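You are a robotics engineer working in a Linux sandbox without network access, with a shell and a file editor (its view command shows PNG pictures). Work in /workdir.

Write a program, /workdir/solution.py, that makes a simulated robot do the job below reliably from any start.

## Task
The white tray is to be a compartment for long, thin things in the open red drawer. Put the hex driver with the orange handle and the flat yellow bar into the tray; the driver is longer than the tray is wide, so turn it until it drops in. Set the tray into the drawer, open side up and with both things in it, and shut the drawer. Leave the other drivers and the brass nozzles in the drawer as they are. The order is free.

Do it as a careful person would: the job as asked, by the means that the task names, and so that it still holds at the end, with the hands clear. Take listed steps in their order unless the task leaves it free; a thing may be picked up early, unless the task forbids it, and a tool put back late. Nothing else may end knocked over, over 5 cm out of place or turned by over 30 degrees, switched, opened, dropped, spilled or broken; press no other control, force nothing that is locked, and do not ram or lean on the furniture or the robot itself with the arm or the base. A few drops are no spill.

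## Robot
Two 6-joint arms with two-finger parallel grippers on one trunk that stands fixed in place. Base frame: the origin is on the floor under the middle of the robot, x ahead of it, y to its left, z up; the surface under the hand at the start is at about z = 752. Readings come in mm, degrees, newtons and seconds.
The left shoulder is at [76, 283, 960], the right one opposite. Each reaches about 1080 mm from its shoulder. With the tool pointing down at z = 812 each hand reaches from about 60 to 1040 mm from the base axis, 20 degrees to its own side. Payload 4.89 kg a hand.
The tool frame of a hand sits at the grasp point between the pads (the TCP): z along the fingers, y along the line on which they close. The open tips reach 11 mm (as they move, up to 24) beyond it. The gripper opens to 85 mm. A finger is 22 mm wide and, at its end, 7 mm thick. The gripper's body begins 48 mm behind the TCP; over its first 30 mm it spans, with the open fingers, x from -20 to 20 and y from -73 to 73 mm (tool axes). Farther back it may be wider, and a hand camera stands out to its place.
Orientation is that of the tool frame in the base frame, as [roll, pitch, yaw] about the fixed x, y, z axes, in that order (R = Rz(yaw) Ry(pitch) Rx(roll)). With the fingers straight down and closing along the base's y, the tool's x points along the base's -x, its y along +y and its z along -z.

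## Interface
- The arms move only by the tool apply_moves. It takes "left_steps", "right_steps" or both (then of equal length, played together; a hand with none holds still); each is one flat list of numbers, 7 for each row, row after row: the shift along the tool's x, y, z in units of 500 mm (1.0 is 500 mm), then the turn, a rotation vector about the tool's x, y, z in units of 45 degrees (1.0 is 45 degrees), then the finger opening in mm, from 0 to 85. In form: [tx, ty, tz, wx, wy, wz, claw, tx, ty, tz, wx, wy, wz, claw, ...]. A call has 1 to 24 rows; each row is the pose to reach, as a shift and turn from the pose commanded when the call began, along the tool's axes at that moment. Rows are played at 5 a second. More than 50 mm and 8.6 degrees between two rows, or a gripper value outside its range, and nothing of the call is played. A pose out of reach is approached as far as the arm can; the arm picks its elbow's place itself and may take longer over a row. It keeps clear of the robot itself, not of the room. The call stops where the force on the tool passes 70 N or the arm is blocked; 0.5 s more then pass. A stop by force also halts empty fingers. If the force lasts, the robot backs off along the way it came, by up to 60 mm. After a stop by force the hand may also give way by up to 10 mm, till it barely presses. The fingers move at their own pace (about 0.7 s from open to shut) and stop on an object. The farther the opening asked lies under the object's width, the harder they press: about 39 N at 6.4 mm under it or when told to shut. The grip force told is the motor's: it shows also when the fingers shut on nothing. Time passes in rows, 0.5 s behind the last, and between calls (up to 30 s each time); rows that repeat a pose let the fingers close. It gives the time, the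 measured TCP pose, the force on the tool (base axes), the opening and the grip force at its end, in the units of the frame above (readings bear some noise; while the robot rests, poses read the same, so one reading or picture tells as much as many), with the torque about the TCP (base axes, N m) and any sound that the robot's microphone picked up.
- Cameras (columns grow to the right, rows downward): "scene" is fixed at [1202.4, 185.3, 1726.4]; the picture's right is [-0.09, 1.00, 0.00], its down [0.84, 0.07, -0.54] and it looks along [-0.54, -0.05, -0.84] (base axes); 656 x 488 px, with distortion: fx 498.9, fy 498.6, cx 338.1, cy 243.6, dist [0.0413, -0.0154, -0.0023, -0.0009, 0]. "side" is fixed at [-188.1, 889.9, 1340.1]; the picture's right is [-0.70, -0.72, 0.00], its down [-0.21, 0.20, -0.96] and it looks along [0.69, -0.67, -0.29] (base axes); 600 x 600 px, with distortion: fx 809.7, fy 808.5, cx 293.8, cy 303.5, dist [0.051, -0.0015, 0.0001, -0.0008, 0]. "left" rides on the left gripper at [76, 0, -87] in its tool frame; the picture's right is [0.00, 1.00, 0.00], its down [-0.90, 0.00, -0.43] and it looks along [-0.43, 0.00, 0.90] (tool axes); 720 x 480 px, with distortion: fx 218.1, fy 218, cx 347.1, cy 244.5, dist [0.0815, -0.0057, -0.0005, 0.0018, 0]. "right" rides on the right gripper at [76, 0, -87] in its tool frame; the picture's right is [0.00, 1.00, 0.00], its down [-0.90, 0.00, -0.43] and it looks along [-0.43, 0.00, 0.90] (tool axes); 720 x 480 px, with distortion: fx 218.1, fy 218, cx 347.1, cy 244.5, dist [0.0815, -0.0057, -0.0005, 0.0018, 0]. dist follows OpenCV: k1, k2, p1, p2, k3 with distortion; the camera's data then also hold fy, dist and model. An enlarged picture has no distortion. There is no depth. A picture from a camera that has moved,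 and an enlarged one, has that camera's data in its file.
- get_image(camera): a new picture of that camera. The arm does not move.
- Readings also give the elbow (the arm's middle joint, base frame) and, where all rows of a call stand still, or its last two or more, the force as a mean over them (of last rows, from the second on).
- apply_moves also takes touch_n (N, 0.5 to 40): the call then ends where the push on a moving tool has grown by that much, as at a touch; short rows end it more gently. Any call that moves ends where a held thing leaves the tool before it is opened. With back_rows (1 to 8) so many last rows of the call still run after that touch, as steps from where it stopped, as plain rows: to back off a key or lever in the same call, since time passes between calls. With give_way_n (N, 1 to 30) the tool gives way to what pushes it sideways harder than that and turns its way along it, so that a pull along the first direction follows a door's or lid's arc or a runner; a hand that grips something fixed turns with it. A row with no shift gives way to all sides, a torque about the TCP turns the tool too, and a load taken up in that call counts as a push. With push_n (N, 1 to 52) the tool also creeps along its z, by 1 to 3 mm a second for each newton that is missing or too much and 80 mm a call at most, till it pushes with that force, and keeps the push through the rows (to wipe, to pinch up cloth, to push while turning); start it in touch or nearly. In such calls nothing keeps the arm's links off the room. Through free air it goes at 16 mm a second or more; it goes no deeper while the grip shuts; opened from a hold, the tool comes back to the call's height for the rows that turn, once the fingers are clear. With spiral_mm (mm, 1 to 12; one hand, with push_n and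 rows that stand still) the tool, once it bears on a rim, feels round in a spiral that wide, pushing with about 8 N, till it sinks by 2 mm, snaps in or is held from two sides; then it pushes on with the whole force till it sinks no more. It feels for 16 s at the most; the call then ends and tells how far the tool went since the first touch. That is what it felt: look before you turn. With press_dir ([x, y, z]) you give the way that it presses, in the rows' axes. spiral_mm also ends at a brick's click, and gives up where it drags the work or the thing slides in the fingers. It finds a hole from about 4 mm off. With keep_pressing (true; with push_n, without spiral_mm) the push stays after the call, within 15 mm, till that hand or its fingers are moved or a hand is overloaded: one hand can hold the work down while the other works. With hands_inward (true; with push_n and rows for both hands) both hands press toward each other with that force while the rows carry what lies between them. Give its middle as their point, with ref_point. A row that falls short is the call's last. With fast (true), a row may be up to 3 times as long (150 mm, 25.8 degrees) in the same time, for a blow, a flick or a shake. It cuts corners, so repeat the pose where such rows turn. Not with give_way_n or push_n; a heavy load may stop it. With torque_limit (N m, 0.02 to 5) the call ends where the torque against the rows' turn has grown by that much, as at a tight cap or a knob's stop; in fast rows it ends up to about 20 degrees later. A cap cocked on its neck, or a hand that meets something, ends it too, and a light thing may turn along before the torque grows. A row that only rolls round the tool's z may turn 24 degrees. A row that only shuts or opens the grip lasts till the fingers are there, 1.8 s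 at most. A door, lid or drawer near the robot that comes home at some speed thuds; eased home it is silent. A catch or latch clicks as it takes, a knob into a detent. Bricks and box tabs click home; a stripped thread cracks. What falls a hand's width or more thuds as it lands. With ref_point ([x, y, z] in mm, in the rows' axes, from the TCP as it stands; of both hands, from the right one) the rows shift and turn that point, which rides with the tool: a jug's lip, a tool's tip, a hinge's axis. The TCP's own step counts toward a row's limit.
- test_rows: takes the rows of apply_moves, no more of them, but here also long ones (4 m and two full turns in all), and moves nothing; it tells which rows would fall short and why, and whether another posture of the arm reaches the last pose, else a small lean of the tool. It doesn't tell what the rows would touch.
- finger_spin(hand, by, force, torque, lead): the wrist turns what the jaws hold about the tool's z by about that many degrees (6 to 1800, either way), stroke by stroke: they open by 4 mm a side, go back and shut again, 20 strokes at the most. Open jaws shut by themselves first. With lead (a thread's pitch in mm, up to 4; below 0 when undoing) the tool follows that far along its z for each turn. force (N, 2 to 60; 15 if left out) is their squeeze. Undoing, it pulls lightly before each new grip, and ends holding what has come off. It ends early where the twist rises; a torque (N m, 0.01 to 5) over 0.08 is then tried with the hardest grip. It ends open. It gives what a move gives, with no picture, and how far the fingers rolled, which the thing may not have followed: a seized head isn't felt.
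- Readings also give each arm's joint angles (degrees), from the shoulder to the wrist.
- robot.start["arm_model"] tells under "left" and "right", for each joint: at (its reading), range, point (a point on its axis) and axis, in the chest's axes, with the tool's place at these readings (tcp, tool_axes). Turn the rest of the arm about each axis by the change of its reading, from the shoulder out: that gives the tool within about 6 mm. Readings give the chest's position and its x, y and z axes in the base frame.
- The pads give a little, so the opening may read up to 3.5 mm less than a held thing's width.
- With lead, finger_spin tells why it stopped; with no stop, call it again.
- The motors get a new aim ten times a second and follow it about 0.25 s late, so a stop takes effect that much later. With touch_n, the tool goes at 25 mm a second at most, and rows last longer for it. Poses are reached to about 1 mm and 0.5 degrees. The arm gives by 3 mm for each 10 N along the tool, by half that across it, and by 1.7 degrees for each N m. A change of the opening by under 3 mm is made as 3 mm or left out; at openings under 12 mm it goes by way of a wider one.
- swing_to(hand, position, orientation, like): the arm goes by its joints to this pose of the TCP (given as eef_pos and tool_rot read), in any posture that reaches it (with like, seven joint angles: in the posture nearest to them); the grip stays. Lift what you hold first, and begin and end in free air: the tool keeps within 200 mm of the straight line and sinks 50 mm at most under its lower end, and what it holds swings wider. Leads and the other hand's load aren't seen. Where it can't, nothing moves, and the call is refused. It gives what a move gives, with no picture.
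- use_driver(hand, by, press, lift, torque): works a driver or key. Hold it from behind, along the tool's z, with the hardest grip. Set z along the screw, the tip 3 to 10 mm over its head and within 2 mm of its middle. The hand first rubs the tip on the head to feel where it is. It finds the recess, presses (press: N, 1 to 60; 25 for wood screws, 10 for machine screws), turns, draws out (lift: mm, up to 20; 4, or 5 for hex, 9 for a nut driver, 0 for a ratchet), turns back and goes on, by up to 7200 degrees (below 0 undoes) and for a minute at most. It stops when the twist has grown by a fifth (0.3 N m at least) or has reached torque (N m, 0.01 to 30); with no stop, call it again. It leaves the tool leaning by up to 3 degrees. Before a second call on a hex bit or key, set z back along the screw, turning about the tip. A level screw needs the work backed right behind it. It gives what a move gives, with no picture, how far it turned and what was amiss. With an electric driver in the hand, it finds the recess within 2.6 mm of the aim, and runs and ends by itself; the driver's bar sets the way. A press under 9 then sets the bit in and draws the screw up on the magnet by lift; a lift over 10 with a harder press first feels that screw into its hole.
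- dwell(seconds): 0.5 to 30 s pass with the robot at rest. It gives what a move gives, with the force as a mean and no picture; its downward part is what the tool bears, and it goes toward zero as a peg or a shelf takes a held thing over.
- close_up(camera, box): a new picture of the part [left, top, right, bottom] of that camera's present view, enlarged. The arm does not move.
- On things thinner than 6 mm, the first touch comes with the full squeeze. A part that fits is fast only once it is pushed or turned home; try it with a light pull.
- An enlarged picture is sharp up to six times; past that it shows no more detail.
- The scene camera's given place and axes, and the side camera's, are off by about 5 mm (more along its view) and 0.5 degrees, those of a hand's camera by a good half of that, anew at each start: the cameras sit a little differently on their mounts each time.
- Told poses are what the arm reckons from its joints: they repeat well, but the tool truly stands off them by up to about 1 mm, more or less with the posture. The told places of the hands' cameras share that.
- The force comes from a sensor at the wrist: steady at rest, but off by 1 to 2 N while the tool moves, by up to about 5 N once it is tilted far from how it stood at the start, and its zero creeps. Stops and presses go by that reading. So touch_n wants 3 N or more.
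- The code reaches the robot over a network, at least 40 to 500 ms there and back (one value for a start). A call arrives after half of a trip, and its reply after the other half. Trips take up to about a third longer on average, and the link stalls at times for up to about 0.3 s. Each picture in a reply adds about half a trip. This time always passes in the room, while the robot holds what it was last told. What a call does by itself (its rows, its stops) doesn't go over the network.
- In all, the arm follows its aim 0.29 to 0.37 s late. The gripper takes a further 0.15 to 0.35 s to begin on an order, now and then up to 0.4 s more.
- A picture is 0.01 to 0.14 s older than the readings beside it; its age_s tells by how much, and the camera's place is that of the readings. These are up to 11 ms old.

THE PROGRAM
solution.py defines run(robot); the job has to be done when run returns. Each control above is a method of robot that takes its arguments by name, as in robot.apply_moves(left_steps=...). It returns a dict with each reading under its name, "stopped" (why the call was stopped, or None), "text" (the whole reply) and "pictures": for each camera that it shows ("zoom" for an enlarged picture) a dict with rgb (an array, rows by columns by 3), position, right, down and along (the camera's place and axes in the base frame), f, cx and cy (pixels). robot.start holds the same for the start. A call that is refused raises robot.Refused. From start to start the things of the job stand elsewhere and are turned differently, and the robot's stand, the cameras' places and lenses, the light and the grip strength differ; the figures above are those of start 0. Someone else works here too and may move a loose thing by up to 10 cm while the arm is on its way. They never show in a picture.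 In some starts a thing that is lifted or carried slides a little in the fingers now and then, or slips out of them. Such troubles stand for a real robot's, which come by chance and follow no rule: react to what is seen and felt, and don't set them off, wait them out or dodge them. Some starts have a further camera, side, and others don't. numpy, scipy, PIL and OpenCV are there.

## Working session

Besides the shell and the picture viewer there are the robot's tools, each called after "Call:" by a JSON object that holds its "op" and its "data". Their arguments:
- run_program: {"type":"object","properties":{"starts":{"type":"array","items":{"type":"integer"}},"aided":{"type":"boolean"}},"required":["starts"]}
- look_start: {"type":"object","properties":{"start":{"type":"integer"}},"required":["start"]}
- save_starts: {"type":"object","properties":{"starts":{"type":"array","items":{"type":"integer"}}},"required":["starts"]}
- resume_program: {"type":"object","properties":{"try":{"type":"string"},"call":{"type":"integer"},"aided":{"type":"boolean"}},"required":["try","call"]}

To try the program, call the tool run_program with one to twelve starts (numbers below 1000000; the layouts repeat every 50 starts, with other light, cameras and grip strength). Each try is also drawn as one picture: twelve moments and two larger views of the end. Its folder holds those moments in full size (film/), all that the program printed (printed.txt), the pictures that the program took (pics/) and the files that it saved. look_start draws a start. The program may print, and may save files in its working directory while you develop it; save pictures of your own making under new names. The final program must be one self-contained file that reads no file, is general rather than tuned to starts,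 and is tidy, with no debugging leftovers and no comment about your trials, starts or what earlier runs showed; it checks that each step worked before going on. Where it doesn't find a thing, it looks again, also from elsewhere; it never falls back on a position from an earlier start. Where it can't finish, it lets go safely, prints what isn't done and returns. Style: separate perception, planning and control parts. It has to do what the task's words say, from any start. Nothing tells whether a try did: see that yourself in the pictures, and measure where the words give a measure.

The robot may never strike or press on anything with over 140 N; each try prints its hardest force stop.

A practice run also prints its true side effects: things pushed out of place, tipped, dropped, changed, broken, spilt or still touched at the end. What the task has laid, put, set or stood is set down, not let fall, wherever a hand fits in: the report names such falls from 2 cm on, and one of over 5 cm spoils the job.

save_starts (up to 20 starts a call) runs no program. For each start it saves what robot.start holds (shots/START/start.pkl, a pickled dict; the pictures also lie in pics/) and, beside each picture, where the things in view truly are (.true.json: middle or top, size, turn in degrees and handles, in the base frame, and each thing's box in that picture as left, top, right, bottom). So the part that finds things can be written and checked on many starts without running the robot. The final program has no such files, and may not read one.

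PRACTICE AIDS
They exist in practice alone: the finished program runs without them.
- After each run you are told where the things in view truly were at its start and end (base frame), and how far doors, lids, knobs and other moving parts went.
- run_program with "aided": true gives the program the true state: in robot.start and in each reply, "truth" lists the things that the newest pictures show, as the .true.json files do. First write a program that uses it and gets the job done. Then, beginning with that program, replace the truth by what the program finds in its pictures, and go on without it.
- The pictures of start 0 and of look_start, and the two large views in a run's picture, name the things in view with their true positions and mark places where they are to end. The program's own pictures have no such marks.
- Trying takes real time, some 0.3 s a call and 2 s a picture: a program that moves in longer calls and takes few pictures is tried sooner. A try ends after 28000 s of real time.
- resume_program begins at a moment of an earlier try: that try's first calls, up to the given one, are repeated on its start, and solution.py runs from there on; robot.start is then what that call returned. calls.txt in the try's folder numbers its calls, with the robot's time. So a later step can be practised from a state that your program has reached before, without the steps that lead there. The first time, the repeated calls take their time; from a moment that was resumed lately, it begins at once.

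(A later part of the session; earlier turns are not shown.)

```bash
cd /workdir && cat src/00_head.py src/10_see.py
```

```text
"""Put the orange hex driver and the yellow bar into the white tray, set the tray
into the open red drawer, and shut the drawer.

The parts are, in this order: shapes, perception, planning, control, and the job,
which ties them together.  Lengths are in mm, angles in degrees, forces in N.
A pose is a 4 x 4 matrix, in the base frame unless its name says otherwise.
"""
import heapq
import itertools
from dataclasses import dataclass, field, replace

import cv2
import numpy as np
from scipy.spatial import ConvexHull
from scipy.spatial.transform import Rotation

HANDS = ("left", "right")


class Setback(Exception):
    """A step did not work out; the job looks again and goes on from what it sees."""


class Stuck(Exception):
    """The job cannot be brought any further."""


# ======================================================================================
# Shapes
# ======================================================================================

def turn(axis, degrees):
    """Poses that only turn about the x, y or z axis; the angle may be an array."""
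    angle = np.radians(np.asarray(degrees, float))
    i, j = {"x": (1, 2), "y": (2, 0), "z": (0, 1)}[axis]
    pose = np.tile(np.eye(4), angle.shape + (1, 1))
    pose[..., i, i] = pose[..., j, j] = np.cos(angle)
    pose[..., j, i] = np.sin(angle)
    pose[..., i, j] = -np.sin(angle)
    return pose


def frame(x=0.0, y=0.0, z=0.0, yaw=0.0):
    """Level poses; the arguments may be arrays."""
    x, y, z, yaw = np.broadcast_arrays(x, y, z, yaw)
    pose = turn("z", yaw)
    pose[..., :3, 3] = np.stack([x, y, z], -1)
    return pose


def inverse(pose):
    return np.linalg.inv(pose)


def transform(pose, points):
    """Points given in the frame of one or many poses, in the outer frame."""
    return np.asarray(points, float) @ np.swapaxes(pose[..., :3, :3], -1, -2) + pose[..., None, :3, 3]


def wrap(degrees, period=360.0):
    return (degrees + period / 2) % period - period / 2


def yaw_of(pose):
    return np.degrees(np.arctan2(-pose[..., 0, 1], pose[..., 1, 1]))


def tilt_of(pose):
    return np.degrees(np.arccos(np.clip(pose[..., 2, 2], -1, 1)))


def levelled(pose, z):
    return frame(pose[0, 3], pose[1, 3], z, yaw_of(pose))


def distance(a, b):
    return np.linalg.norm(a[..., :3, 3] - b[..., :3, 3], axis=-1)


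def angle_between(a, b):
    trace = np.sum(a[..., :3, :3] * b[..., :3, :3], axis=(-1, -2))
    return np.degrees(np.arccos(np.clip((trace - 1) / 2, -1, 1)))


def grid(*axes):
    """All combinations of the values, as one flat array for each axis."""
    return [a.ravel().astype(float) for a in np.meshgrid(*axes, indexing="ij")]


def corners(box):
    """A box is (x from, x to, y from, y to, z from, z to)."""
    return np.array(list(itertools.product(box[0:2], box[2:4], box[4:6])), float)


def grown(box, margin):
    return np.add(box, [-margin, margin] * (len(box) // 2))


def inside(points, box):
    """Whether points lie in a box, or over it if it has no heights."""
    points = points[..., :len(box) // 2]
    return np.all((points > box[::2]) & (points < box[1::2]), -1)


@dataclass(frozen=True, eq=False)
class Kind:
    """A thing of the job, in its own frame: x along it, the origin under its middle."""
    name: str
    colour: str
    outline: np.ndarray   # corners of the convex part that has this colour
    parts: tuple          # boxes that make it up
    thickness: float      # between the pads
    balance: float        # x of its centre of mass
    sites: tuple          # where to take it: x, y, the floor under the tips, direction

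    @property
    def extent(self):
        points = np.concatenate([corners(part) for part in self.parts])
        return np.stack([points.min(0), points.max(0)], 1).ravel()


TRAY_FLOOR = 3.0
TRAY_INSIDE = (82.0, 57.0)
TRAY = Kind(
    "tray", "grey", corners((-85, 85, -60, 60, 0, 22)),
    parts=((-85, 85, -60, 60, 0, TRAY_FLOOR), (-85, 85, -60, -57, 0, 22), (-85, 85, 57, 60, 0, 22),
           (-85, -82, -60, 60, 0, 22), (82, 85, -60, 60, 0, 22)),
    thickness=3.0, balance=0.0,
    sites=tuple([(x, y, TRAY_FLOOR, 0) for x in (0, -15, 15, -35, 35, -58, 58) for y in (-58.5, 58.5)]
                + [(x, y, TRAY_FLOOR, 90) for y in (0, -33, 33) for x in (-83.5, 83.5)]))
DRIVER = Kind(
    "driver", "orange",
    np.array([(x, side * y, z) for x in (-71, 10) for side in (-1, 1) for y, z in ((5, 1.3), (10, 10), (5, 18.7))]),
    parts=((-77, 11, -10, 10, 0, 20), (11, 77, -2, 2, 8, 12)),
    thickness=19.0, balance=-24.0,
    sites=tuple((x, 0, 0, 0) for x in (-24, -36, -12, -56, -2)))
OTHER_WAY = frame(2 * DRIVER.outline[:, 0].mean(), yaw=180)   # the driver end for end, its handle in place
BAR = Kind(
    "bar", "yellow", corners((-55, 55, -8, 8, 0, 10)),
    parts=((-55, 55, -8, 8, 0, 10),),
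    thickness=16.0, balance=0.0,
    sites=tuple((x, 0, 0, 0) for x in (0, -14, 14, -30, 30, -43, 43)))
TOOLS = (DRIVER, BAR)

# The bench's frame: on the floor under its front edge, abreast of the drawer's middle,
# with x into the bench.  The printer is part of the bench.
BENCH_TOP = 900.0
BENCH_SLAB = (0, 900, -1000, 1500, 876, BENCH_TOP)
BENCH_BODY = ((2, 900, -1000, -262, 0, 876), (2, 900, 262, 1500, 0, 876))
WORK_AREA = (0, 540, -560, 660)
CLUTTER_HEIGHT = 30.0
PRINTER = (
    (352, 520, -169, -105, 900, 1380),   # near tower
    (272, 304, -169, -105, 900, 925),    # its foot, in steps
    (304, 329, -169, -105, 900, 965),
    (329, 352, -169, -105, 900, 1060),
    (342, 445, -700, -129, 1195, 1300),  # gantry
    (352, 445, -700, -169, 900, 1380),   # frame
    (222, 304, -462, -322, 965, 1026),   # bin under the bed
    (222, 354, -334, -309, 935, 1005),   # cable chain
    (245, 354, -334, -309, 912, 935),
    (294, 555, -507, -279, 1005, 1062),  # bed
    (309, 525, -462, -317, 900, 1005),
    (334, 425, -272, -203, 900, 975),    # dial
    (262, 525, -707, -557, 900, 1030))   # control panel

# The drawer's frame: on the floor under the middle of its front's outer face, x into it.
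DRAWER_FLOOR = 752.0
DRAWER_SHUT = 2.0   # x of this frame in the bench's, with the drawer home
DRAWER_INSIDE = (25, 407, -246, 246)
DRAWER_FRONT = (0, 16, -269, 269, 720, 874)
DRAWER_BOX = ((16, 25, -256, 256, 742, 853), (16, 417, -256, -246, 742, 853),
              (16, 417, 246, 256, 742, 853), (16, 417, -256, 256, 742, DRAWER_FLOOR))
FRONT = Kind("drawer", "red", corners((0, 16, -269, 269, 853, 874)), (DRAWER_FRONT,), 16.0, 0.0, sites=())

# The robot.
TRUNK = ((-160, 160, -545, 545, 0, 800), (-35, 35, -35, 35, 800, 1900))
TOOL_DOWN = np.diag([-1.0, 1.0, -1.0, 1.0])
FINGER_HALF_WIDTH = 11.0
FINGER_TIP = 7.0   # thickness
WIDE_OPEN = 85.0


def tip_reach(opening):
    """How far the finger tips stand beyond the TCP; they move on an arc."""
    return np.sqrt(57.0 ** 2 - ((np.asarray(opening, float) - 11) / 2) ** 2) - 32.7


class Arm:
    """Closed-form kinematics of an arm with its elbow up, from the robot's own model."""
    ROLL_LIMIT = 169.0

    def __init__(self, start, hand):
        model = start["arm_model"][hand]
        point = np.array(model["point"]) + start["chest position"]
        self.side = 1.0 if hand == "left" else -1.0
        self.base = np.array([*point[0, :2], point[1, 2]])
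        across = np.array(model["axis"][1])
        self.offsets = (point - self.base) @ across
        flat = point - np.outer(self.offsets, across)
        self.upper, self.fore = np.linalg.norm(flat[3] - flat[1]), np.linalg.norm(flat[4] - flat[3])
        self.wrist = abs((point[6] - point[5]) @ model["axis"][5])
        axis = np.array(model["tool_axes"][2])
        tcp = np.array(model["tcp"]) + start["chest position"]
        self.tool = (tcp - point[5]) @ axis

    def solve(self, poses):
        """For tool poses: how much is to spare before a joint's end or the stretched arm
        (in degrees; below 0 is out of reach), the wrist's roll, and points along the arm."""
        x, z = poses[:, :3, 0], poses[:, :3, 2]
        hub = poses[:, :3, 3] - self.tool * z
        d = hub - self.base
        out = np.sqrt(np.maximum(d[:, 0] ** 2 + d[:, 1] ** 2 - self.offsets[6] ** 2, 1.0))
        heading = np.arctan2(d[:, 1], d[:, 0]) - np.arctan2(self.offsets[6], out)
        u = np.stack([np.cos(heading), np.sin(heading), 0 * heading], 1)
        v = np.stack([-u[:, 1], u[:, 0], u[:, 2]], 1)
        link = np.cross(z, v)
        link /= np.maximum(np.linalg.norm(link, axis=1, keepdims=True), 1e-6)
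        ahead, up = out - self.wrist * np.sum(link * u, 1), d[:, 2] - self.wrist * link[:, 2]
        bend = (ahead ** 2 + up ** 2 - self.upper ** 2 - self.fore ** 2) / (2 * self.upper * self.fore)
        elbow = np.arccos(np.clip(bend, -1, 1))
        shoulder = np.arctan2(ahead, up) - np.arctan2(self.fore * np.sin(elbow), self.upper + self.fore * np.cos(elbow))
        pitch = np.degrees(shoulder + elbow + np.arctan2(link[:, 2], np.sum(link * u, 1)))
        roll = np.degrees(np.arctan2(np.sum(x * np.cross(z, link), 1), -np.sum(x * link, 1)))
        sideways = np.degrees(np.arcsin(np.abs(np.sum(z * v, 1)).clip(0, 1)))
        spare = np.min([np.degrees(elbow) - 13, 155 - np.degrees(elbow), 100 - np.degrees(shoulder),
                        np.degrees(shoulder) + 60, 60 - sideways, pitch + 55, 260 - pitch,
                        (self.ROLL_LIMIT - np.abs(roll)) * 2, (ahead - 120) / 4], 0)
        joint = self.base + self.upper * (np.sin(shoulder)[:, None] * u + np.cos(shoulder)[:, None] * [0, 0, 1])
        inner = hub - self.wrist * link
        outer = inner + (self.offsets[4] - self.offsets[6]) * v
        joint_out = joint + self.offsets[3] * v
        points = [hub, hub - 25 * z, (hub + inner) / 2, inner, inner - 25 * link, (inner + outer) / 2, outer,
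                  *(outer + (joint_out - outer) * share for share in (0.2, 0.4, 0.6, 0.8)),
                  joint_out, joint + self.offsets[1] * v]
        return spare, roll, np.stack(points, 1)

    RADII = np.array([54, 54, 54, 56, 56, 56, 60, 56, 56, 58, 62, 74, 74], float)


def hand_spheres(opening):
    """Spheres that cover the hand at each opening: centres in the tool's frame, and radii."""
    half, tip = opening / 2, tip_reach(opening)
    knuckle, elbow = (half + 18, tip - 44), (56 + opening * 0.17, -62 - opening * 0.28)
    side = [(x, half + 3.5, tip - 3.5, 3.5) for x in (-7.5, 0, 7.5)]
    side += [(x, half + 7, tip - up, 7.0) for x in (-5, 5) for up in (12, 21, 30)]
    side += [(x, half + 7, tip - 42, 8.0) for x in (-7, 7)]
    for share, x in itertools.product((0.0, 0.33, 0.66, 1.0), (-10, 10)):
        y, z = (a + (b - a) * share for a, b in zip(knuckle, elbow))
        side.append((x * (0.6 + 0.4 * share), y, z, 10.0 + share))
    side += [(x, half * share + 12, (tip + 28) * share - 70, 11.0) for x in (-9, 9) for share in (0.35, 0.7)]
    side.append((0, 24, -78, 23.0))
    body = [(0, 0, -64, 23.0), (-42, 0, -100, 31.0), (81, 0, -97, 27.0), (55, 0, -112, 16.0)]
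    body += [(0, 0, z, 45.0) for z in (-118, -145, -172, -200)]
    spheres = side + [(x, -y, z, r) for x, y, z, r in side] + body
    centres = np.stack([np.stack(np.broadcast_arrays(x, y, z, opening)[:3], -1) for x, y, z, _ in spheres], -2)
    return centres, np.array([sphere[3] for sphere in spheres])


@dataclass
class World:
    """What has been seen so far."""
    bench: np.ndarray = None
    drawer: np.ndarray = None
    things: dict = field(default_factory=dict)     # Kind -> pose
    clutter: list = field(default_factory=list)    # (pose, box) of other things on the bench
    contents: list = field(default_factory=list)   # (pose, box) of other things in the drawer
    misses: list = field(default_factory=list)     # tool poses from which taking a thing has failed

    def with_things(self, changes):
        """A copy in which things stand elsewhere, or (None) are taken away."""
        things = {kind: pose for kind, pose in {**self.things, **changes}.items() if pose is not None}
        return replace(self, things=things)

    def shift(self, kind, pose):
        """Note where a thing is now.  What lay in the tray has gone along with it."""
        if kind is TRAY and TRAY in self.things:
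            pose = min(pose, pose @ turn("z", 180), key=lambda way: angle_between(way, self.things[TRAY]))
            self.things.update({tool: pose @ local for tool, local in self.load().items()})
        self.things[kind] = pose

    def on_bench(self, kind):
        return self.things[kind][2, 3] > BENCH_TOP - 30

    def ground_under(self, pose):
        """The point on the bench, or else on the drawer's floor, that is under a pose."""
        over_bench = (inverse(self.bench) @ pose)[0, 3] > 0 and pose[2, 3] > BENCH_TOP - 30
        return np.append(pose[:2, 3], BENCH_TOP if over_bench else DRAWER_FLOOR)

    def over_tray(self, pose):
        if TRAY not in self.things:
            return False
        return bool(np.all(np.abs((inverse(self.things[TRAY]) @ pose)[:3, 3]) < (*TRAY_INSIDE, 60)))

    def wall_gap(self, kind, pose):
        """How far a tool keeps from the tray's walls; below 0 it reaches over them."""
        points = transform(inverse(self.things[TRAY]) @ pose, np.concatenate([corners(part) for part in kind.parts]))
        return np.min(TRAY_INSIDE - np.abs(points[:, :2]))

    def resting(self, kind, pose):
        """The pose in which a tool lies at this spot, on whatever is under it or just beside that."""
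        under = np.array([(x, y, box[4]) for box in kind.parts for x in np.arange(*box[0:2], 2.0)
                          for y in np.linspace(*box[2:4], 7)])
        ground = self.ground_under(pose)[2]
        points, heights = transform(pose, under), np.full(len(under), ground)
        props = [(place, box) for other, place in self.things.items() if other is not kind for box in other.parts]
        for place, box in props + self.contents:
            over = inside(transform(inverse(place), points), grown(box[:4], 1.5)) & (abs(place[2, 3] - ground) < 10)
            heights[over] = np.maximum(heights[over], place[2, 3] + box[5])
        pitches = turn("y", np.arange(-30, 31))
        lifts = (heights - transform(pitches, under - [kind.balance, 0, 0])[..., 2]).max(1)
        return levelled(pose @ frame(kind.balance), lifts.min()) @ pitches[np.argmin(lifts)] @ frame(-kind.balance)

    def within_tray(self, kind):
        """Whether the tool lies between the tray's walls, and on its floor."""
        if kind not in self.things or TRAY not in self.things:
            return False
        pose = inverse(self.things[TRAY]) @ self.things[kind]
        return bool(self.wall_gap(kind, self.things[kind]) > -4 and tilt_of(pose) < 2.8
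                    and abs(pose[2, 3] - TRAY_FLOOR) < 7)

    def loose_tools(self):
        return [kind for kind in TOOLS if not self.within_tray(kind)]

    def load(self):
        """The tools that ride in the tray, with their poses in its frame."""
        return {kind: inverse(self.things[TRAY]) @ self.things[kind] for kind in TOOLS if self.within_tray(kind)}
< truncated lines 328-582 >
...way` tells how far
    it may be expected to shift and turn along each of its own axes."""
    free = np.flatnonzero(leeway)
    axes, values = np.eye(6)[free], np.zeros(len(free) + 1)   # the last is the swell
    stiffness = np.diag(np.append(np.take(leeway, free), edges.swell) ** -2.0)
    for reach in (farthest, *np.geomspace(farthest, 2.5, 6), 2.5):
        change = values[:-1] @ axes
        pose = nudged(guess, change)
        outline, share = outline_in_sight(view, edges, pose, boxes)
        if len(outline.points) < 12:
            return Sighting(guess)
        normals, offsets, grain = find_edges(view, outline, pose, reach, values[-1])
        found = np.isfinite(offsets)
        if found.sum() < 10:
            return Sighting(guess)
        points, normals, offsets, grain = (column[found] for column in (outline.points, normals, offsets, grain))
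        pixels = view.project(transform(pose, points))
        shifted = [view.project(transform(nudged(guess, change + 0.1 * axis), points)) for axis in axes]
        slopes = np.column_stack([*np.sum((shifted - pixels) * normals, 2) / 0.1, 1 / grain])
        noise, step = np.hypot(1.0, 0.7 / grain), np.zeros(len(values))
        for tolerance in np.geomspace(reach, max(reach / 5, 0.6), 5):
            misses = (offsets - slopes @ step) / np.hypot(0.8, tolerance / grain)
            weighted = slopes.T / (noise * (1 + misses ** 2)) ** 2
            information = weighted @ slopes + stiffness
            step = np.linalg.solve(information, weighted @ offsets - stiffness @ values)
        values += step
    level = np.flatnonzero(free < 2)
    spread = np.linalg.eigvalsh(information[np.ix_(level, level)]).min() ** -0.5
    score = np.sum(np.abs(misses) < 1.5) / len(found) * (abs(values[-1]) < 1.5 + np.median(grain))
    return Sighting(nudged(guess, values[:-1] @ axes), score, share, spread)


def track(view, choices, guess, boxes, leeway=(15, 15, 0, 0, 0, 10), farthest=12.0):
    """The fit of one of the sets of edges near a pose, the first unless another is clearly
    better; None if the thing is not clearly there."""
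    best = None
    for edges in choices:
        seen = fit_edges(view, edges, guess, leeway, boxes, farthest)
        if seen.spread < 2 and seen.score > (0.6 if best is None else best.score + 0.08):
            best = seen
    return best


def camera_shift(view, tool, opening):
    """How far a hand's camera truly sits from its told place, in the tool's frame, judged
    by where it sees the open fingers; None if they do not show clearly."""
    half, tip = opening / 2, float(tip_reach(opening))
    pads = [corners((-FINGER_HALF_WIDTH, FINGER_HALF_WIDTH, side * half, side * (half + FINGER_TIP), tip - 28, tip))
            for side in (-1, 1)]
    edges = Edges.of_hulls("dark", *pads, spacing=1.5)
    inner = (np.abs(edges.points[:, 1]) < half + 0.1) | (edges.points[:, 2] > tip - 0.1)
    edges = replace(edges.part(inner), swell=0.01)
    fits = [fit_edges(view, edges, tool @ frame(x), (9, 9, 9, 0, 0, 0)) for x in (0, -6, 6)]
    seen = max(fits, key=lambda seen: seen.score)
    return -(inverse(tool) @ seen.pose)[:3, 3] if seen.score > 0.8 else None


def driver_way(view, pose, boxes):
    """Above 0 if the driver's black cap and its shaft show at the ends where the pose has
    them, and below 0 if they show the other way round."""
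    cap = np.stack(grid((-72, -75, -78), (-5, 0, 5), (9, 16)), 1)
    shaft = np.stack(grid(np.arange(24, 71, 5), np.arange(-9, 10), (9.5,)), 1).reshape(10, -1, 3)
    evidence = []
    for way in (pose, pose @ OTHER_WAY):
        points = transform(way, cap)
        dark = np.quantile(view.shown("dark", points), 0.8) if view.sees(points, boxes).mean() > 0.7 else 0.4
        points = transform(way, shaft)
        rows = view.sees(points, boxes).all(1)
        steel = 0.15
        if rows.sum() > 2:
            across = np.median((2 * view.shown("dark", points) + view.shown("grey", points))[rows], 0)
            steel = min(across[4:-4].max() - across[[0, -1]].max(), 0.4)
        evidence.append(dark + steel)
    return evidence[0] - evidence[1]


def in_line_of_sight(view, kind, seen, pose):
    """The pose, shifted level so that the thing's middle shows in the view where it does at `seen`."""
    former, middle = (transform(way, kind.outline).mean(0) for way in (seen, pose))
    ray = view.position - former
    return frame(*former - middle + ray * (middle[2] - former[2]) / ray[2]) @ pose


def see_propped(view, world, kind, guess, boxes):
    """The fit of a tool that lies on the tray's rim or across another thing; None if it does not."""
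    floor, fits = world.ground_under(guess)[2], []
    for height in (0, 11, 22):
        seen = Sighting(in_line_of_sight(view, kind, guess, levelled(guess, floor + height)))
        for _ in range(3):
            rest = world.resting(kind, seen.pose)
            seen = rest[2, 3] > floor + TRAY_FLOOR + 2 and track(
                view, EDGES[kind], in_line_of_sight(view, kind, seen.pose, rest), boxes, (15, 15, 2, 8, 2, 10))
            if not seen:
                break
        else:
            fits.append(seen)
    return max(fits, key=lambda seen: seen.score, default=None)


def settle(view, world, kind, guess, known_way=True):
    """Fit a thing that lies about near a pose.  It is taken to lie flat unless it clearly does not."""
    boxes = screens(world, without=(kind,))
    floor = world.ground_under(guess)[2]
    near = np.linalg.norm(guess[:3, 3] - view.position) < CLOSE_RANGE
    loose = np.multiply((15, 15, 6, 4 * (kind is TRAY), 6, 10), (1, 1, near, near, near, 1))
    seen = track(view, EDGES[kind], guess, boxes, loose)
    if not seen and kind is not TRAY:
        seen = see_propped(view, world, kind, guess, boxes)
    if seen and kind is DRIVER and driver_way(view, seen.pose, boxes) < (-0.25 if known_way else 0):
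        seen = track(view, EDGES[kind], seen.pose @ OTHER_WAY, boxes, loose)
    if not seen:
        return None
    in_tray = kind is not TRAY and world.over_tray(seen.pose)
    floor += TRAY_FLOOR * in_tray
    askew = None
    if tilt_of(seen.pose) > 2.8 and seen.pose[2, 3] > floor + 2 or seen.pose[2, 3] > floor + 7 or seen.score < 0.75:
        askew = seen if kind is TRAY else see_propped(view, world, kind, seen.pose, boxes)
    if askew and in_tray and world.wall_gap(kind, askew.pose) < 1.5:
        return askew
    flat = track(view, EDGES[kind], levelled(seen.pose, floor), boxes, farthest=8.0)
    if flat and (not askew or flat.score > askew.score - 0.12):
        return flat
    return askew or replace(seen, pose=levelled(seen.pose, floor))


def see_in_hand(view, kind, guess):
    """The pose of a thing that hangs from the fingers; None if it is not clearly there.
    It can slide and turn between the pads, but hardly in any other way."""
    fits = [track(view, EDGES[kind], guess @ frame(x), (), (12, 1.5, 4, 0, 6, 1.5)) for x in (0, -16, 16)]
    seen = max(filter(None, fits), key=lambda seen: seen.score * seen.share, default=None)
    return None if seen is None else seen.pose


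# ======================================================================================
# Perception: searching
# ======================================================================================

class Patch:
    """A level grid of points, on which a picture is laid out as if seen from above."""

    def __init__(self, pose, area, z, cell=2.5):
        self.pose, self.cell = pose @ frame(area[0], area[2], z), cell
        x, y = np.meshgrid(np.arange(0, area[1] - area[0], cell), np.arange(0, area[3] - area[2], cell))
        self.points = transform(self.pose, np.stack([x, y, 0 * x], -1))

    def in_sight(self, view, boxes):
        coarse = view.sees(self.points[::2, ::2], boxes)
        return coarse.repeat(2, 0).repeat(2, 1)[:self.points.shape[0], :self.points.shape[1]]

    def place(self, column, row, yaw):
        return self.pose @ frame(column * self.cell, row * self.cell, 0, yaw)

    def blobs(self, mask, narrowest, floor):
        """The pose, half length and half width of each blob in a mask, without thin lines."""
        mask = cv2.morphologyEx(np.uint8(mask), cv2.MORPH_OPEN, np.ones((round(narrowest / self.cell),) * 2, np.uint8))
        for contour in cv2.findContours(mask, cv2.RETR_EXTERNAL, cv2.CHAIN_APPROX_SIMPLE)[0]:
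            middle, sides, yaw = cv2.minAreaRect(contour)
            pose = levelled(self.place(*middle, yaw + 90 * (sides[0] < sides[1])), floor)
            yield pose, (max(sides) + 1) * self.cell / 2, (min(sides) + 1) * self.cell / 2


def stencil(half_size, yaw, cell, ridge):
    """Weights that answer with 1 to a turned rectangle of +1 among -1, or to its border."""
    count = int((np.hypot(*half_size) + 20) / cell)
    x, y = np.meshgrid(*[np.arange(-count, count + 1) * cell] * 2)
    depth = (half_size - np.abs(transform(turn("z", -yaw), np.stack([x, y, 0 * x], -1))[..., :2])).min(-1)
    weights = (1 - (depth / 4) ** 2) * np.exp(-depth ** 2 / 32) if ridge else depth * np.exp(-depth ** 2 / 110)
    return np.float32(weights / np.where(weights > 0, 2 * weights[weights > 0].sum(), -2 * weights[weights < 0].sum()))


def rough_poses(patch, evidence, kind, yaws, ridge=False):
    """The few places on the patch where the evidence looks most like the thing's outline."""
    low, high = kind.outline.min(0)[:2], kind.outline.max(0)[:2]
    stencils = [stencil((high - low - ridge * kind.thickness) / 2, yaw, patch.cell, ridge) for yaw in yaws]
    answers = np.array([cv2.filter2D(np.float32(evidence), -1, weights, borderType=cv2.BORDER_CONSTANT)
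                        for weights in stencils])
    best, poses = answers.max(0), []
    while len(poses) < 3 and best.max() > (0.08 if ridge else 0.2):
        row, column = np.unravel_index(np.argmax(best), best.shape)
        poses.append(patch.place(column, row, yaws[np.argmax(answers[:, row, column])]) @ frame(*-(low + high) / 2))
        cv2.circle(best, (int(column), int(row)), int(25 / patch.cell), 0.0, -1)
    return poses


def search(view, world, kind):
    """Find a thing anywhere on the bench or in the drawer; None if the view does not show it."""
    sightings = []
    for pose, area, floor in ((world.bench, WORK_AREA, BENCH_TOP), (world.drawer, DRAWER_INSIDE, DRAWER_FLOOR)):
        ridge = kind is TRAY and floor == DRAWER_FLOOR
        patch = Patch(pose, grown(area, 20), floor + kind.extent[5] * (1.0 if ridge else 0.55), 1.5 if ridge else 2.5)
        shown = view.shown("white" if ridge else kind.colour, patch.points)
        if ridge:
            shown = ramp(cv2.morphologyEx(shown, cv2.MORPH_TOPHAT, np.ones((5, 5), np.uint8)), 0.02, 0.12)
        evidence = (2 * shown - 1) * patch.in_sight(view, screens(world, without=(kind,)))
        for guess in rough_poses(patch, evidence, kind, np.arange(0, 180, 3 if ridge else 6), ridge):
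            if floor == DRAWER_FLOOR or (inverse(world.bench) @ guess)[0, 3] > -15:
                sightings.append(settle(view, world, kind, levelled(guess, floor), known_way=False))
    return max((seen for seen in sightings if seen and min(seen.score, seen.share) > 0.7),
               key=lambda seen: seen.score * seen.share, default=None)


def find_drawer(views):
    """The pose of the open drawer, from its red front; None if no view shows it."""
    patch = Patch(frame(), (130, 640, -600, 600), DRAWER_FRONT[5], 4.0)
    evidence = np.mean([(2 * view.shown("red", patch.points) - 1) * patch.in_sight(view, ()) for view in views], 0)
    for guess in rough_poses(patch, evidence, FRONT, np.arange(-12, 13, 3)):
        fits = [track(view, EDGES[FRONT], levelled(guess, 0), (), farthest=28.0) for view in views]
        fits = [(seen.pose, np.hypot(seen.spread, (distance(view.pose, guess) / CLOSE_RANGE) ** 2))
                for seen, view in zip(fits, views) if seen]
        if fits:
            return frame(*np.average([(*pose[:2, 3], 0, yaw_of(pose)) for pose, _ in fits], 0,
                                     [doubt ** -2 for _, doubt in fits]))
    return None


def find_bench(views, drawer):
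    """The bench's pose, from where its wood begins above the drawer; None if no view shows it."""
    x, y = np.meshgrid(np.arange(30.0, 440), np.arange(-200, 201, 20))
    total = np.zeros(x.shape[1])
    for view in views:
        behind = transform(inverse(drawer), [view.position])[0, 0] > x
        points = transform(drawer, np.stack([x, y, np.where(behind, BENCH_TOP, BENCH_SLAB[4])], -1))
        step = cv2.filter2D(view.shown("wood", points), -1, np.float32([np.sign(np.arange(-12, 13)) / 12]))
        answer = np.mean(step * view.sees(points), 0)
        total += answer / view.grain(points).mean() * (answer.max() > 0.3)
    return drawer @ frame(x[0, np.argmax(total)]) if total.max() > 0 else None


def apart_from_things(patch, world):
    """Where on the patch none of the job's things lies."""
    apart = np.ones(patch.points.shape[:2], bool)
    for kind, pose in world.things.items():
        apart &= ~inside(transform(inverse(pose), patch.points), grown(kind.extent, 14))
    return apart


def bare_bench(view, patch):
    """Where on the patch the view shows wood, or glare that fades into wood."""
    wood, white = view.shown("wood", patch.points) > 0.25, view.shown("white", patch.points)
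    smooth = cv2.morphologyEx(white, cv2.MORPH_GRADIENT, np.ones((3, 3), np.uint8)) < 0.06
    regions = cv2.connectedComponents(np.uint8(smooth), connectivity=4)[1]
    woody = np.bincount(regions.ravel(), wood.ravel()) > 0.15 * np.bincount(regions.ravel())
    return wood | (woody[regions] & smooth & (white > 0.6))


def find_clutter(views, world):
    """Boxes around whatever else lies on the bench: where no view shows it bare."""
    patch = Patch(world.bench, np.add(WORK_AREA, (12, 0, 0, 0)), BENCH_TOP + 6)
    boxes = screens(world, margin=4.0)
    seen = np.array([patch.in_sight(view, boxes) for view in views])
    bare = np.array([bare_bench(view, patch) for view in views])
    taken = seen.any(0) & ~(seen & bare).any(0) & apart_from_things(patch, world)
    return [(pose, (-length, length, -width, width, 0, CLUTTER_HEIGHT))
            for pose, length, width in patch.blobs(taken, 14, BENCH_TOP)]


def find_contents(view, world):
    """Boxes around the other drivers and the nozzles in the drawer."""
    patch = Patch(world.drawer, DRAWER_INSIDE, DRAWER_FLOOR + 10, 1.5)
    boxes = screens(world, margin=5.0)
    taken = (view.shown("vivid", patch.points) > 0.5) & patch.in_sight(view, boxes) & apart_from_things(patch, world)
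    contents = []
    for pose, length, width in patch.blobs(taken, 4.5, DRAWER_FLOOR):
        if length > 30:
            pose = pose @ frame(-DRIVER.outline[:, 0].mean())
            contents.append((pose if driver_way(view, pose, boxes) > 0 else pose @ OTHER_WAY, DRIVER.extent))
        else:
            contents.append((pose, (-length, length, -width, width, 0, 22)))
    return contents
```

```bash
cd /workdir && sed -n 325,337p src/00_head.py; sed -n 1,250p src/10_see.py
```

```text
    def load(self):
        """The tools that ride in the tray, with their poses in its frame."""
        return {kind: inverse(self.things[TRAY]) @ self.things[kind] for kind in TOOLS if self.within_tray(kind)}

    def tray_stowed(self):
        """Whether the tray stands level on the drawer's floor."""
        pose = self.things[TRAY]
        return bool(abs(pose[2, 3] - DRAWER_FLOOR) < 6 and tilt_of(pose) < 3)

    def drawer_gap(self):
        return DRAWER_SHUT - (inverse(self.bench) @ self.drawer)[0, 3]


# ======================================================================================
# Perception: pictures
# ======================================================================================

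CLOSE_RANGE = 300.0   # from nearer than this, one picture tells a thing's height and tilt


def ramp(values, low, high):
    return np.clip((values - low) / (high - low), 0, 1)


def colour_maps(rgb):
    """For each colour, how much of it every pixel shows, from 0 to 1."""
    rgb = cv2.GaussianBlur(np.float32(rgb), (0, 0), 0.7)
    hue = cv2.cvtColor(rgb, cv2.COLOR_RGB2HSV)[..., 0]
    high, low = rgb.max(2), rgb.min(2)
    red, green, blue = np.moveaxis(rgb / (high[..., None] + 12), -1, 0)
    vivid, warmth = (high - low) / (high + 12), red - blue

    def hues(first, last):
        return ramp(np.abs(wrap(hue - (first + last) / 2)), (last - first) / 2 + 2, (last - first) / 2 - 2)

    yellow = ramp(np.minimum(red, green) - blue - np.abs(red - green), 0.19, 0.40)
    woody = hues(16, 70) * ramp(vivid, 0.6, 0.5) * ramp(high, 70, 100) * ramp(yellow, 0.6, 0.3)
    samples = warmth[(woody > 0.5) & (warmth > 0.11)]
    wood_warmth = np.median(samples) if samples.size > 0.03 * warmth.size else 0.25
    warm = ramp(warmth, 0.15 * wood_warmth, 0.8 * wood_warmth)
    return {"orange": hues(17, 46) * ramp(vivid, 0.40, 0.68),
            "yellow": yellow,
            "red": hues(-20, 18) * ramp(vivid, 0.40, 0.70),
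            "vivid": ramp(vivid, 0.25, 0.50) * ramp(high, 25, 45),
            "wood": woody * warm,
            "grey": (1 - warm) * ramp(vivid, 0.35, 0.2) * ramp(high, 60, 90),
            "white": low / 255,
            "dark": 1 - high / 255}


class Camera:
    """Where a picture was taken from, and its lens."""

    def __init__(self, picture):
        self.pose = frame(*picture["position"])
        axes = np.transpose([picture["right"], picture["down"], picture["along"]])
        self.pose[:3, :3] = Rotation.from_matrix(axes).as_matrix()
        self.focal = np.array([picture["f"], picture.get("fy", picture["f"])])
        self.centre = np.array([picture["cx"], picture["cy"]])
        self.distortion = picture.get("dist", (0.0,) * 5)
        self.size = np.array(picture["rgb"].shape[1::-1])

    @property
    def position(self):
        return self.pose[:3, 3]

    def project(self, points):
        """Pixels; those of points far off to the side or behind lie well outside the picture."""
        x, y, depth = np.moveaxis((points - self.position) @ self.pose[:3, :3], -1, 0)
        depth = np.maximum(depth, np.hypot(x, y) / 2.4 + 1e-6)
        x, y = x / depth, y / depth
        (k1, k2, p1, p2, k3), square = self.distortion, x * x + y * y
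        gain = 1 + square * (k1 + square * (k2 + square * k3))
        return self.centre + self.focal * np.stack([x * gain + 2 * p1 * x * y + p2 * (square + 2 * x * x),
                                                    y * gain + 2 * p2 * x * y + p1 * (square + 2 * y * y)], -1)

    def grain(self, points):
        """The mm that a pixel spans at each point."""
        return np.abs((points - self.position) @ self.pose[:3, 2]) / self.focal[0]

    def box_around(self, points):
        """The part of the picture, of the picture's own shape, that holds the points."""
        pixels = np.clip(self.project(points), 0, self.size)
        half = self.size / 2 * np.clip(np.max(np.ptp(pixels, axis=0) / self.size), 0.2, 1.0)
        middle = np.clip((pixels.min(0) + pixels.max(0)) / 2, half, self.size - half)
        return [int(value) for value in (*(middle - half), *(middle + half))]


class View(Camera):
    """A picture with its camera, and the spheres of the robot that may stand in its way."""

    def __init__(self, picture):
        super().__init__(picture)
        self.maps = colour_maps(picture["rgb"])
        self.spheres = ()

    def sample(self, colour, pixels):
        values = cv2.remap(self.maps[colour], np.float32(pixels).reshape(-1, *pixels.shape[-2:]), None,
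                           cv2.INTER_LINEAR, borderMode=cv2.BORDER_REPLICATE)
        return values.reshape(pixels.shape[:-1])

    def shown(self, colour, points):
        return self.sample(colour, self.project(points))

    def sees(self, points, boxes=()):
        """Whether points are in the picture, and not behind the robot or one of the boxes."""
        pixels = self.project(points)
        seen = np.all((pixels > 2) & (pixels < self.size - 3), -1)
        rays = np.float32(points[seen] - self.position)
        lengths = np.linalg.norm(rays, axis=1)
        free = np.ones(len(rays), bool)
        for centre, radius in self.spheres:
            centre = np.float32(centre - self.position)
            if centre @ centre > (radius + 12) ** 2:
                along = rays @ centre / lengths
                nearest = np.clip(along, 0, lengths)
                free &= centre @ centre - nearest * (2 * along - nearest) > (radius + 1.5) ** 2
        for pose, box in boxes:
            origin = transform(inverse(pose), [self.position])[0]
            local = rays @ np.float32(pose[:3, :3]) + 1e-6
            first, second = (np.float32(np.subtract(box[side::2], origin)) / local for side in (0, 1))
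            enter, leave = np.minimum(first, second).max(1), np.maximum(first, second).min(1)
            free &= np.maximum(enter, 0) >= np.minimum(leave, 1 - 3 / lengths)
        seen[seen] = free
        return seen


def screens(world, without=(), margin=0.0):
    """The boxes that may hide something from a camera."""
    boxes = [(world.bench, grown(box, 4)) for box in PRINTER] + [(world.bench, (*BENCH_SLAB[:5], BENCH_TOP - 12))]
    boxes += [(world.drawer, box) for box in (DRAWER_FRONT, *DRAWER_BOX[:3])]
    boxes += [(pose, box) for kind, pose in world.things.items() if kind not in without
              for box in kind.parts if box != TRAY.parts[0]]
    return [(pose, grown(box, margin)) for pose, box in boxes]


# ======================================================================================
# Perception: fitting edges
# ======================================================================================

@dataclass
class Edges:
    """Points on the edges of a convex part, in its frame.  They show as the end of a colour
    or, with `ridge`, as a bright line of that width."""
    points: np.ndarray
    tangents: np.ndarray
    faces: np.ndarray     # the normals of the two faces that meet there
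    middles: np.ndarray   # a point inside the part
    colour: str
    ridge: float = 0.0
    swell: float = 1.0    # how far off the true edges the colour may end, all round

    @classmethod
    def of_hulls(cls, colour, *outlines, spacing=3.0):
        rows = []
        for outline in outlines:
            hull = ConvexHull(outline)
            for face, other in zip(np.repeat(range(len(hull.simplices)), 3), hull.neighbors.ravel()):
                normals = hull.equations[[face, other], :3]
                if face < other and normals[0] @ normals[1] < 0.999:
                    a, b = outline[np.intersect1d(hull.simplices[face], hull.simplices[other])]
                    length = np.linalg.norm(b - a)
                    shares = np.linspace(0, 1, int(np.clip(length / spacing, 5, 40)) + 2)[1:-1]
                    rows += [(a + (b - a) * share, (b - a) / length, normals, outline.mean(0)) for share in shares]
        return cls(*(np.array(column) for column in zip(*rows)), colour)

    def part(self, keep):
        return replace(self, points=self.points[keep], tangents=self.tangents[keep], faces=self.faces[keep],
                       middles=self.middles[keep])


def rim_edges():
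    """The tray's rim, which still shows where the ground is as grey as the tray."""
    edges = Edges.of_hulls("white", corners(grown(TRAY.extent, -TRAY.thickness / 2)) + [0, 0, TRAY.thickness / 2])
    return replace(edges.part(edges.points[:, 2] > TRAY.extent[5] - 0.1), ridge=TRAY.thickness, swell=0.01)


def handle_edges():
    """The driver's handle; the black cap covers its rear face."""
    edges = Edges.of_hulls(DRIVER.colour, DRIVER.outline)
    edges.faces[edges.faces[..., 0] < -0.99] = 0
    return edges


def front_edges():
    """The part of the drawer's front that stands above its box; outside, the red goes on."""
    edges = Edges.of_hulls(FRONT.colour, FRONT.outline)
    return edges.part(np.any(edges.points[:, ::2] > FRONT.outline.min(0)[::2] + [15, 0.1], 1))


def bar_edges():
    """The whole bar; its top alone, for where its sides lie in deep shade; and the bar on its side."""
    length, width, height = BAR.extent[1::2]
    top = (-length, length, -width, width, height - 2, height)
    on_side = (-length, length, -height / 2, height / 2, 0, 2 * width)
    return [Edges.of_hulls(BAR.colour, corners(box)) for box in (BAR.extent, top, on_side)]


EDGES = {TRAY: [Edges.of_hulls(TRAY.colour, TRAY.outline), rim_edges()], DRIVER: [handle_edges()],
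         BAR: bar_edges(), FRONT: [front_edges()]}


@dataclass
class Sighting:
    pose: np.ndarray
    score: float = 0.0       # the share of the edges in sight that lie where they should
    share: float = 0.0       # the share of its outline that is in sight
    spread: float = np.inf   # how unsure its place is


def outline_in_sight(view, edges, pose, boxes):
    """The edges that bound the thing in this view and are not hidden, and their share."""
    points = transform(pose, edges.points)
    facing = np.einsum("nfi,ni->nf", edges.faces @ pose[:3, :3].T, view.position - points) > 0
    bounding = (facing[:, 0] != facing[:, 1]) | bool(edges.ridge)
    seen = bounding & view.sees(points, boxes)
    return edges.part(seen), seen.sum() / max(bounding.sum(), 1)


def find_edges(view, edges, pose, reach, swell=0.0):
    """For each edge point: the normal in the picture, how many pixels along it the edge
    was found (NaN if not), and the mm that a pixel spans there."""
    points = transform(pose, edges.points)
    pixels, grain = view.project(points), view.grain(points)
    along = view.project(points + edges.tangents @ pose[:3, :3].T) - pixels
    normals = along[:, ::-1] * [1, -1] / (np.linalg.norm(along, axis=1, keepdims=True) + 1e-9)
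    inward = view.project(points + 0.1 * (transform(pose, edges.middles) - points)) - pixels
    normals *= -np.sign(np.sum(normals * inward, 1))[:, None]
    pixels += normals * (swell / grain)[:, None]
    shares = np.linspace(-1, 1, 41)
    span = np.maximum(reach / grain, 3.0)[:, None]

    def profile(lead):
        return view.sample(edges.colour, pixels[:, None] + (shares * span + lead)[..., None] * normals[:, None])

    if edges.ridge:
        half = (edges.ridge / 2 / grain)[:, None]
        middle = (profile(-half / 2) + profile(half / 2)) / 2
        response = 4 * np.sqrt(np.maximum(middle - profile(-half - 2), 0) * np.maximum(middle - profile(half + 2), 0))
    else:
        step = np.maximum(span / 16, 1.3)
        response = profile(-step) - profile(step)
    best = np.argmax(response * np.exp(-0.7 * shares ** 2), 1)
    peak = response[np.arange(len(best)), best]
    weights = np.maximum(response - 0.6 * peak[:, None], 0) * (np.abs(np.arange(len(shares)) - best[:, None]) <= 7)
    offsets = span[:, 0] * (weights @ shares) / (weights.sum(1) + 1e-9)
    return normals, np.where(peak > 0.16, offsets, np.nan), grain


def nudged(pose, change):
    """The pose after a shift (mm) and a turn (degrees) in its own frame."""
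    step = frame(*change[:3])
    step[:3, :3] = Rotation.from_rotvec(change[3:], degrees=True).as_matrix()
    return pose @ step


def fit_edges(view, edges, guess, leeway, boxes=(), farthest=12.0):
    """Move a pose until its edges lie on those of the picture.  `leeway` tells how far
    it may be expected to shift and turn along each of its own axes."""
    free = np.flatnonzero(leeway)
    axes, values = np.eye(6)[free], np.zeros(len(free) + 1)   # the last is the swell
    stiffness = np.diag(np.append(np.take(leeway, free), edges.swell) ** -2.0)
    for reach in (farthest, *np.geomspace(farthest, 2.5, 6), 2.5):
```

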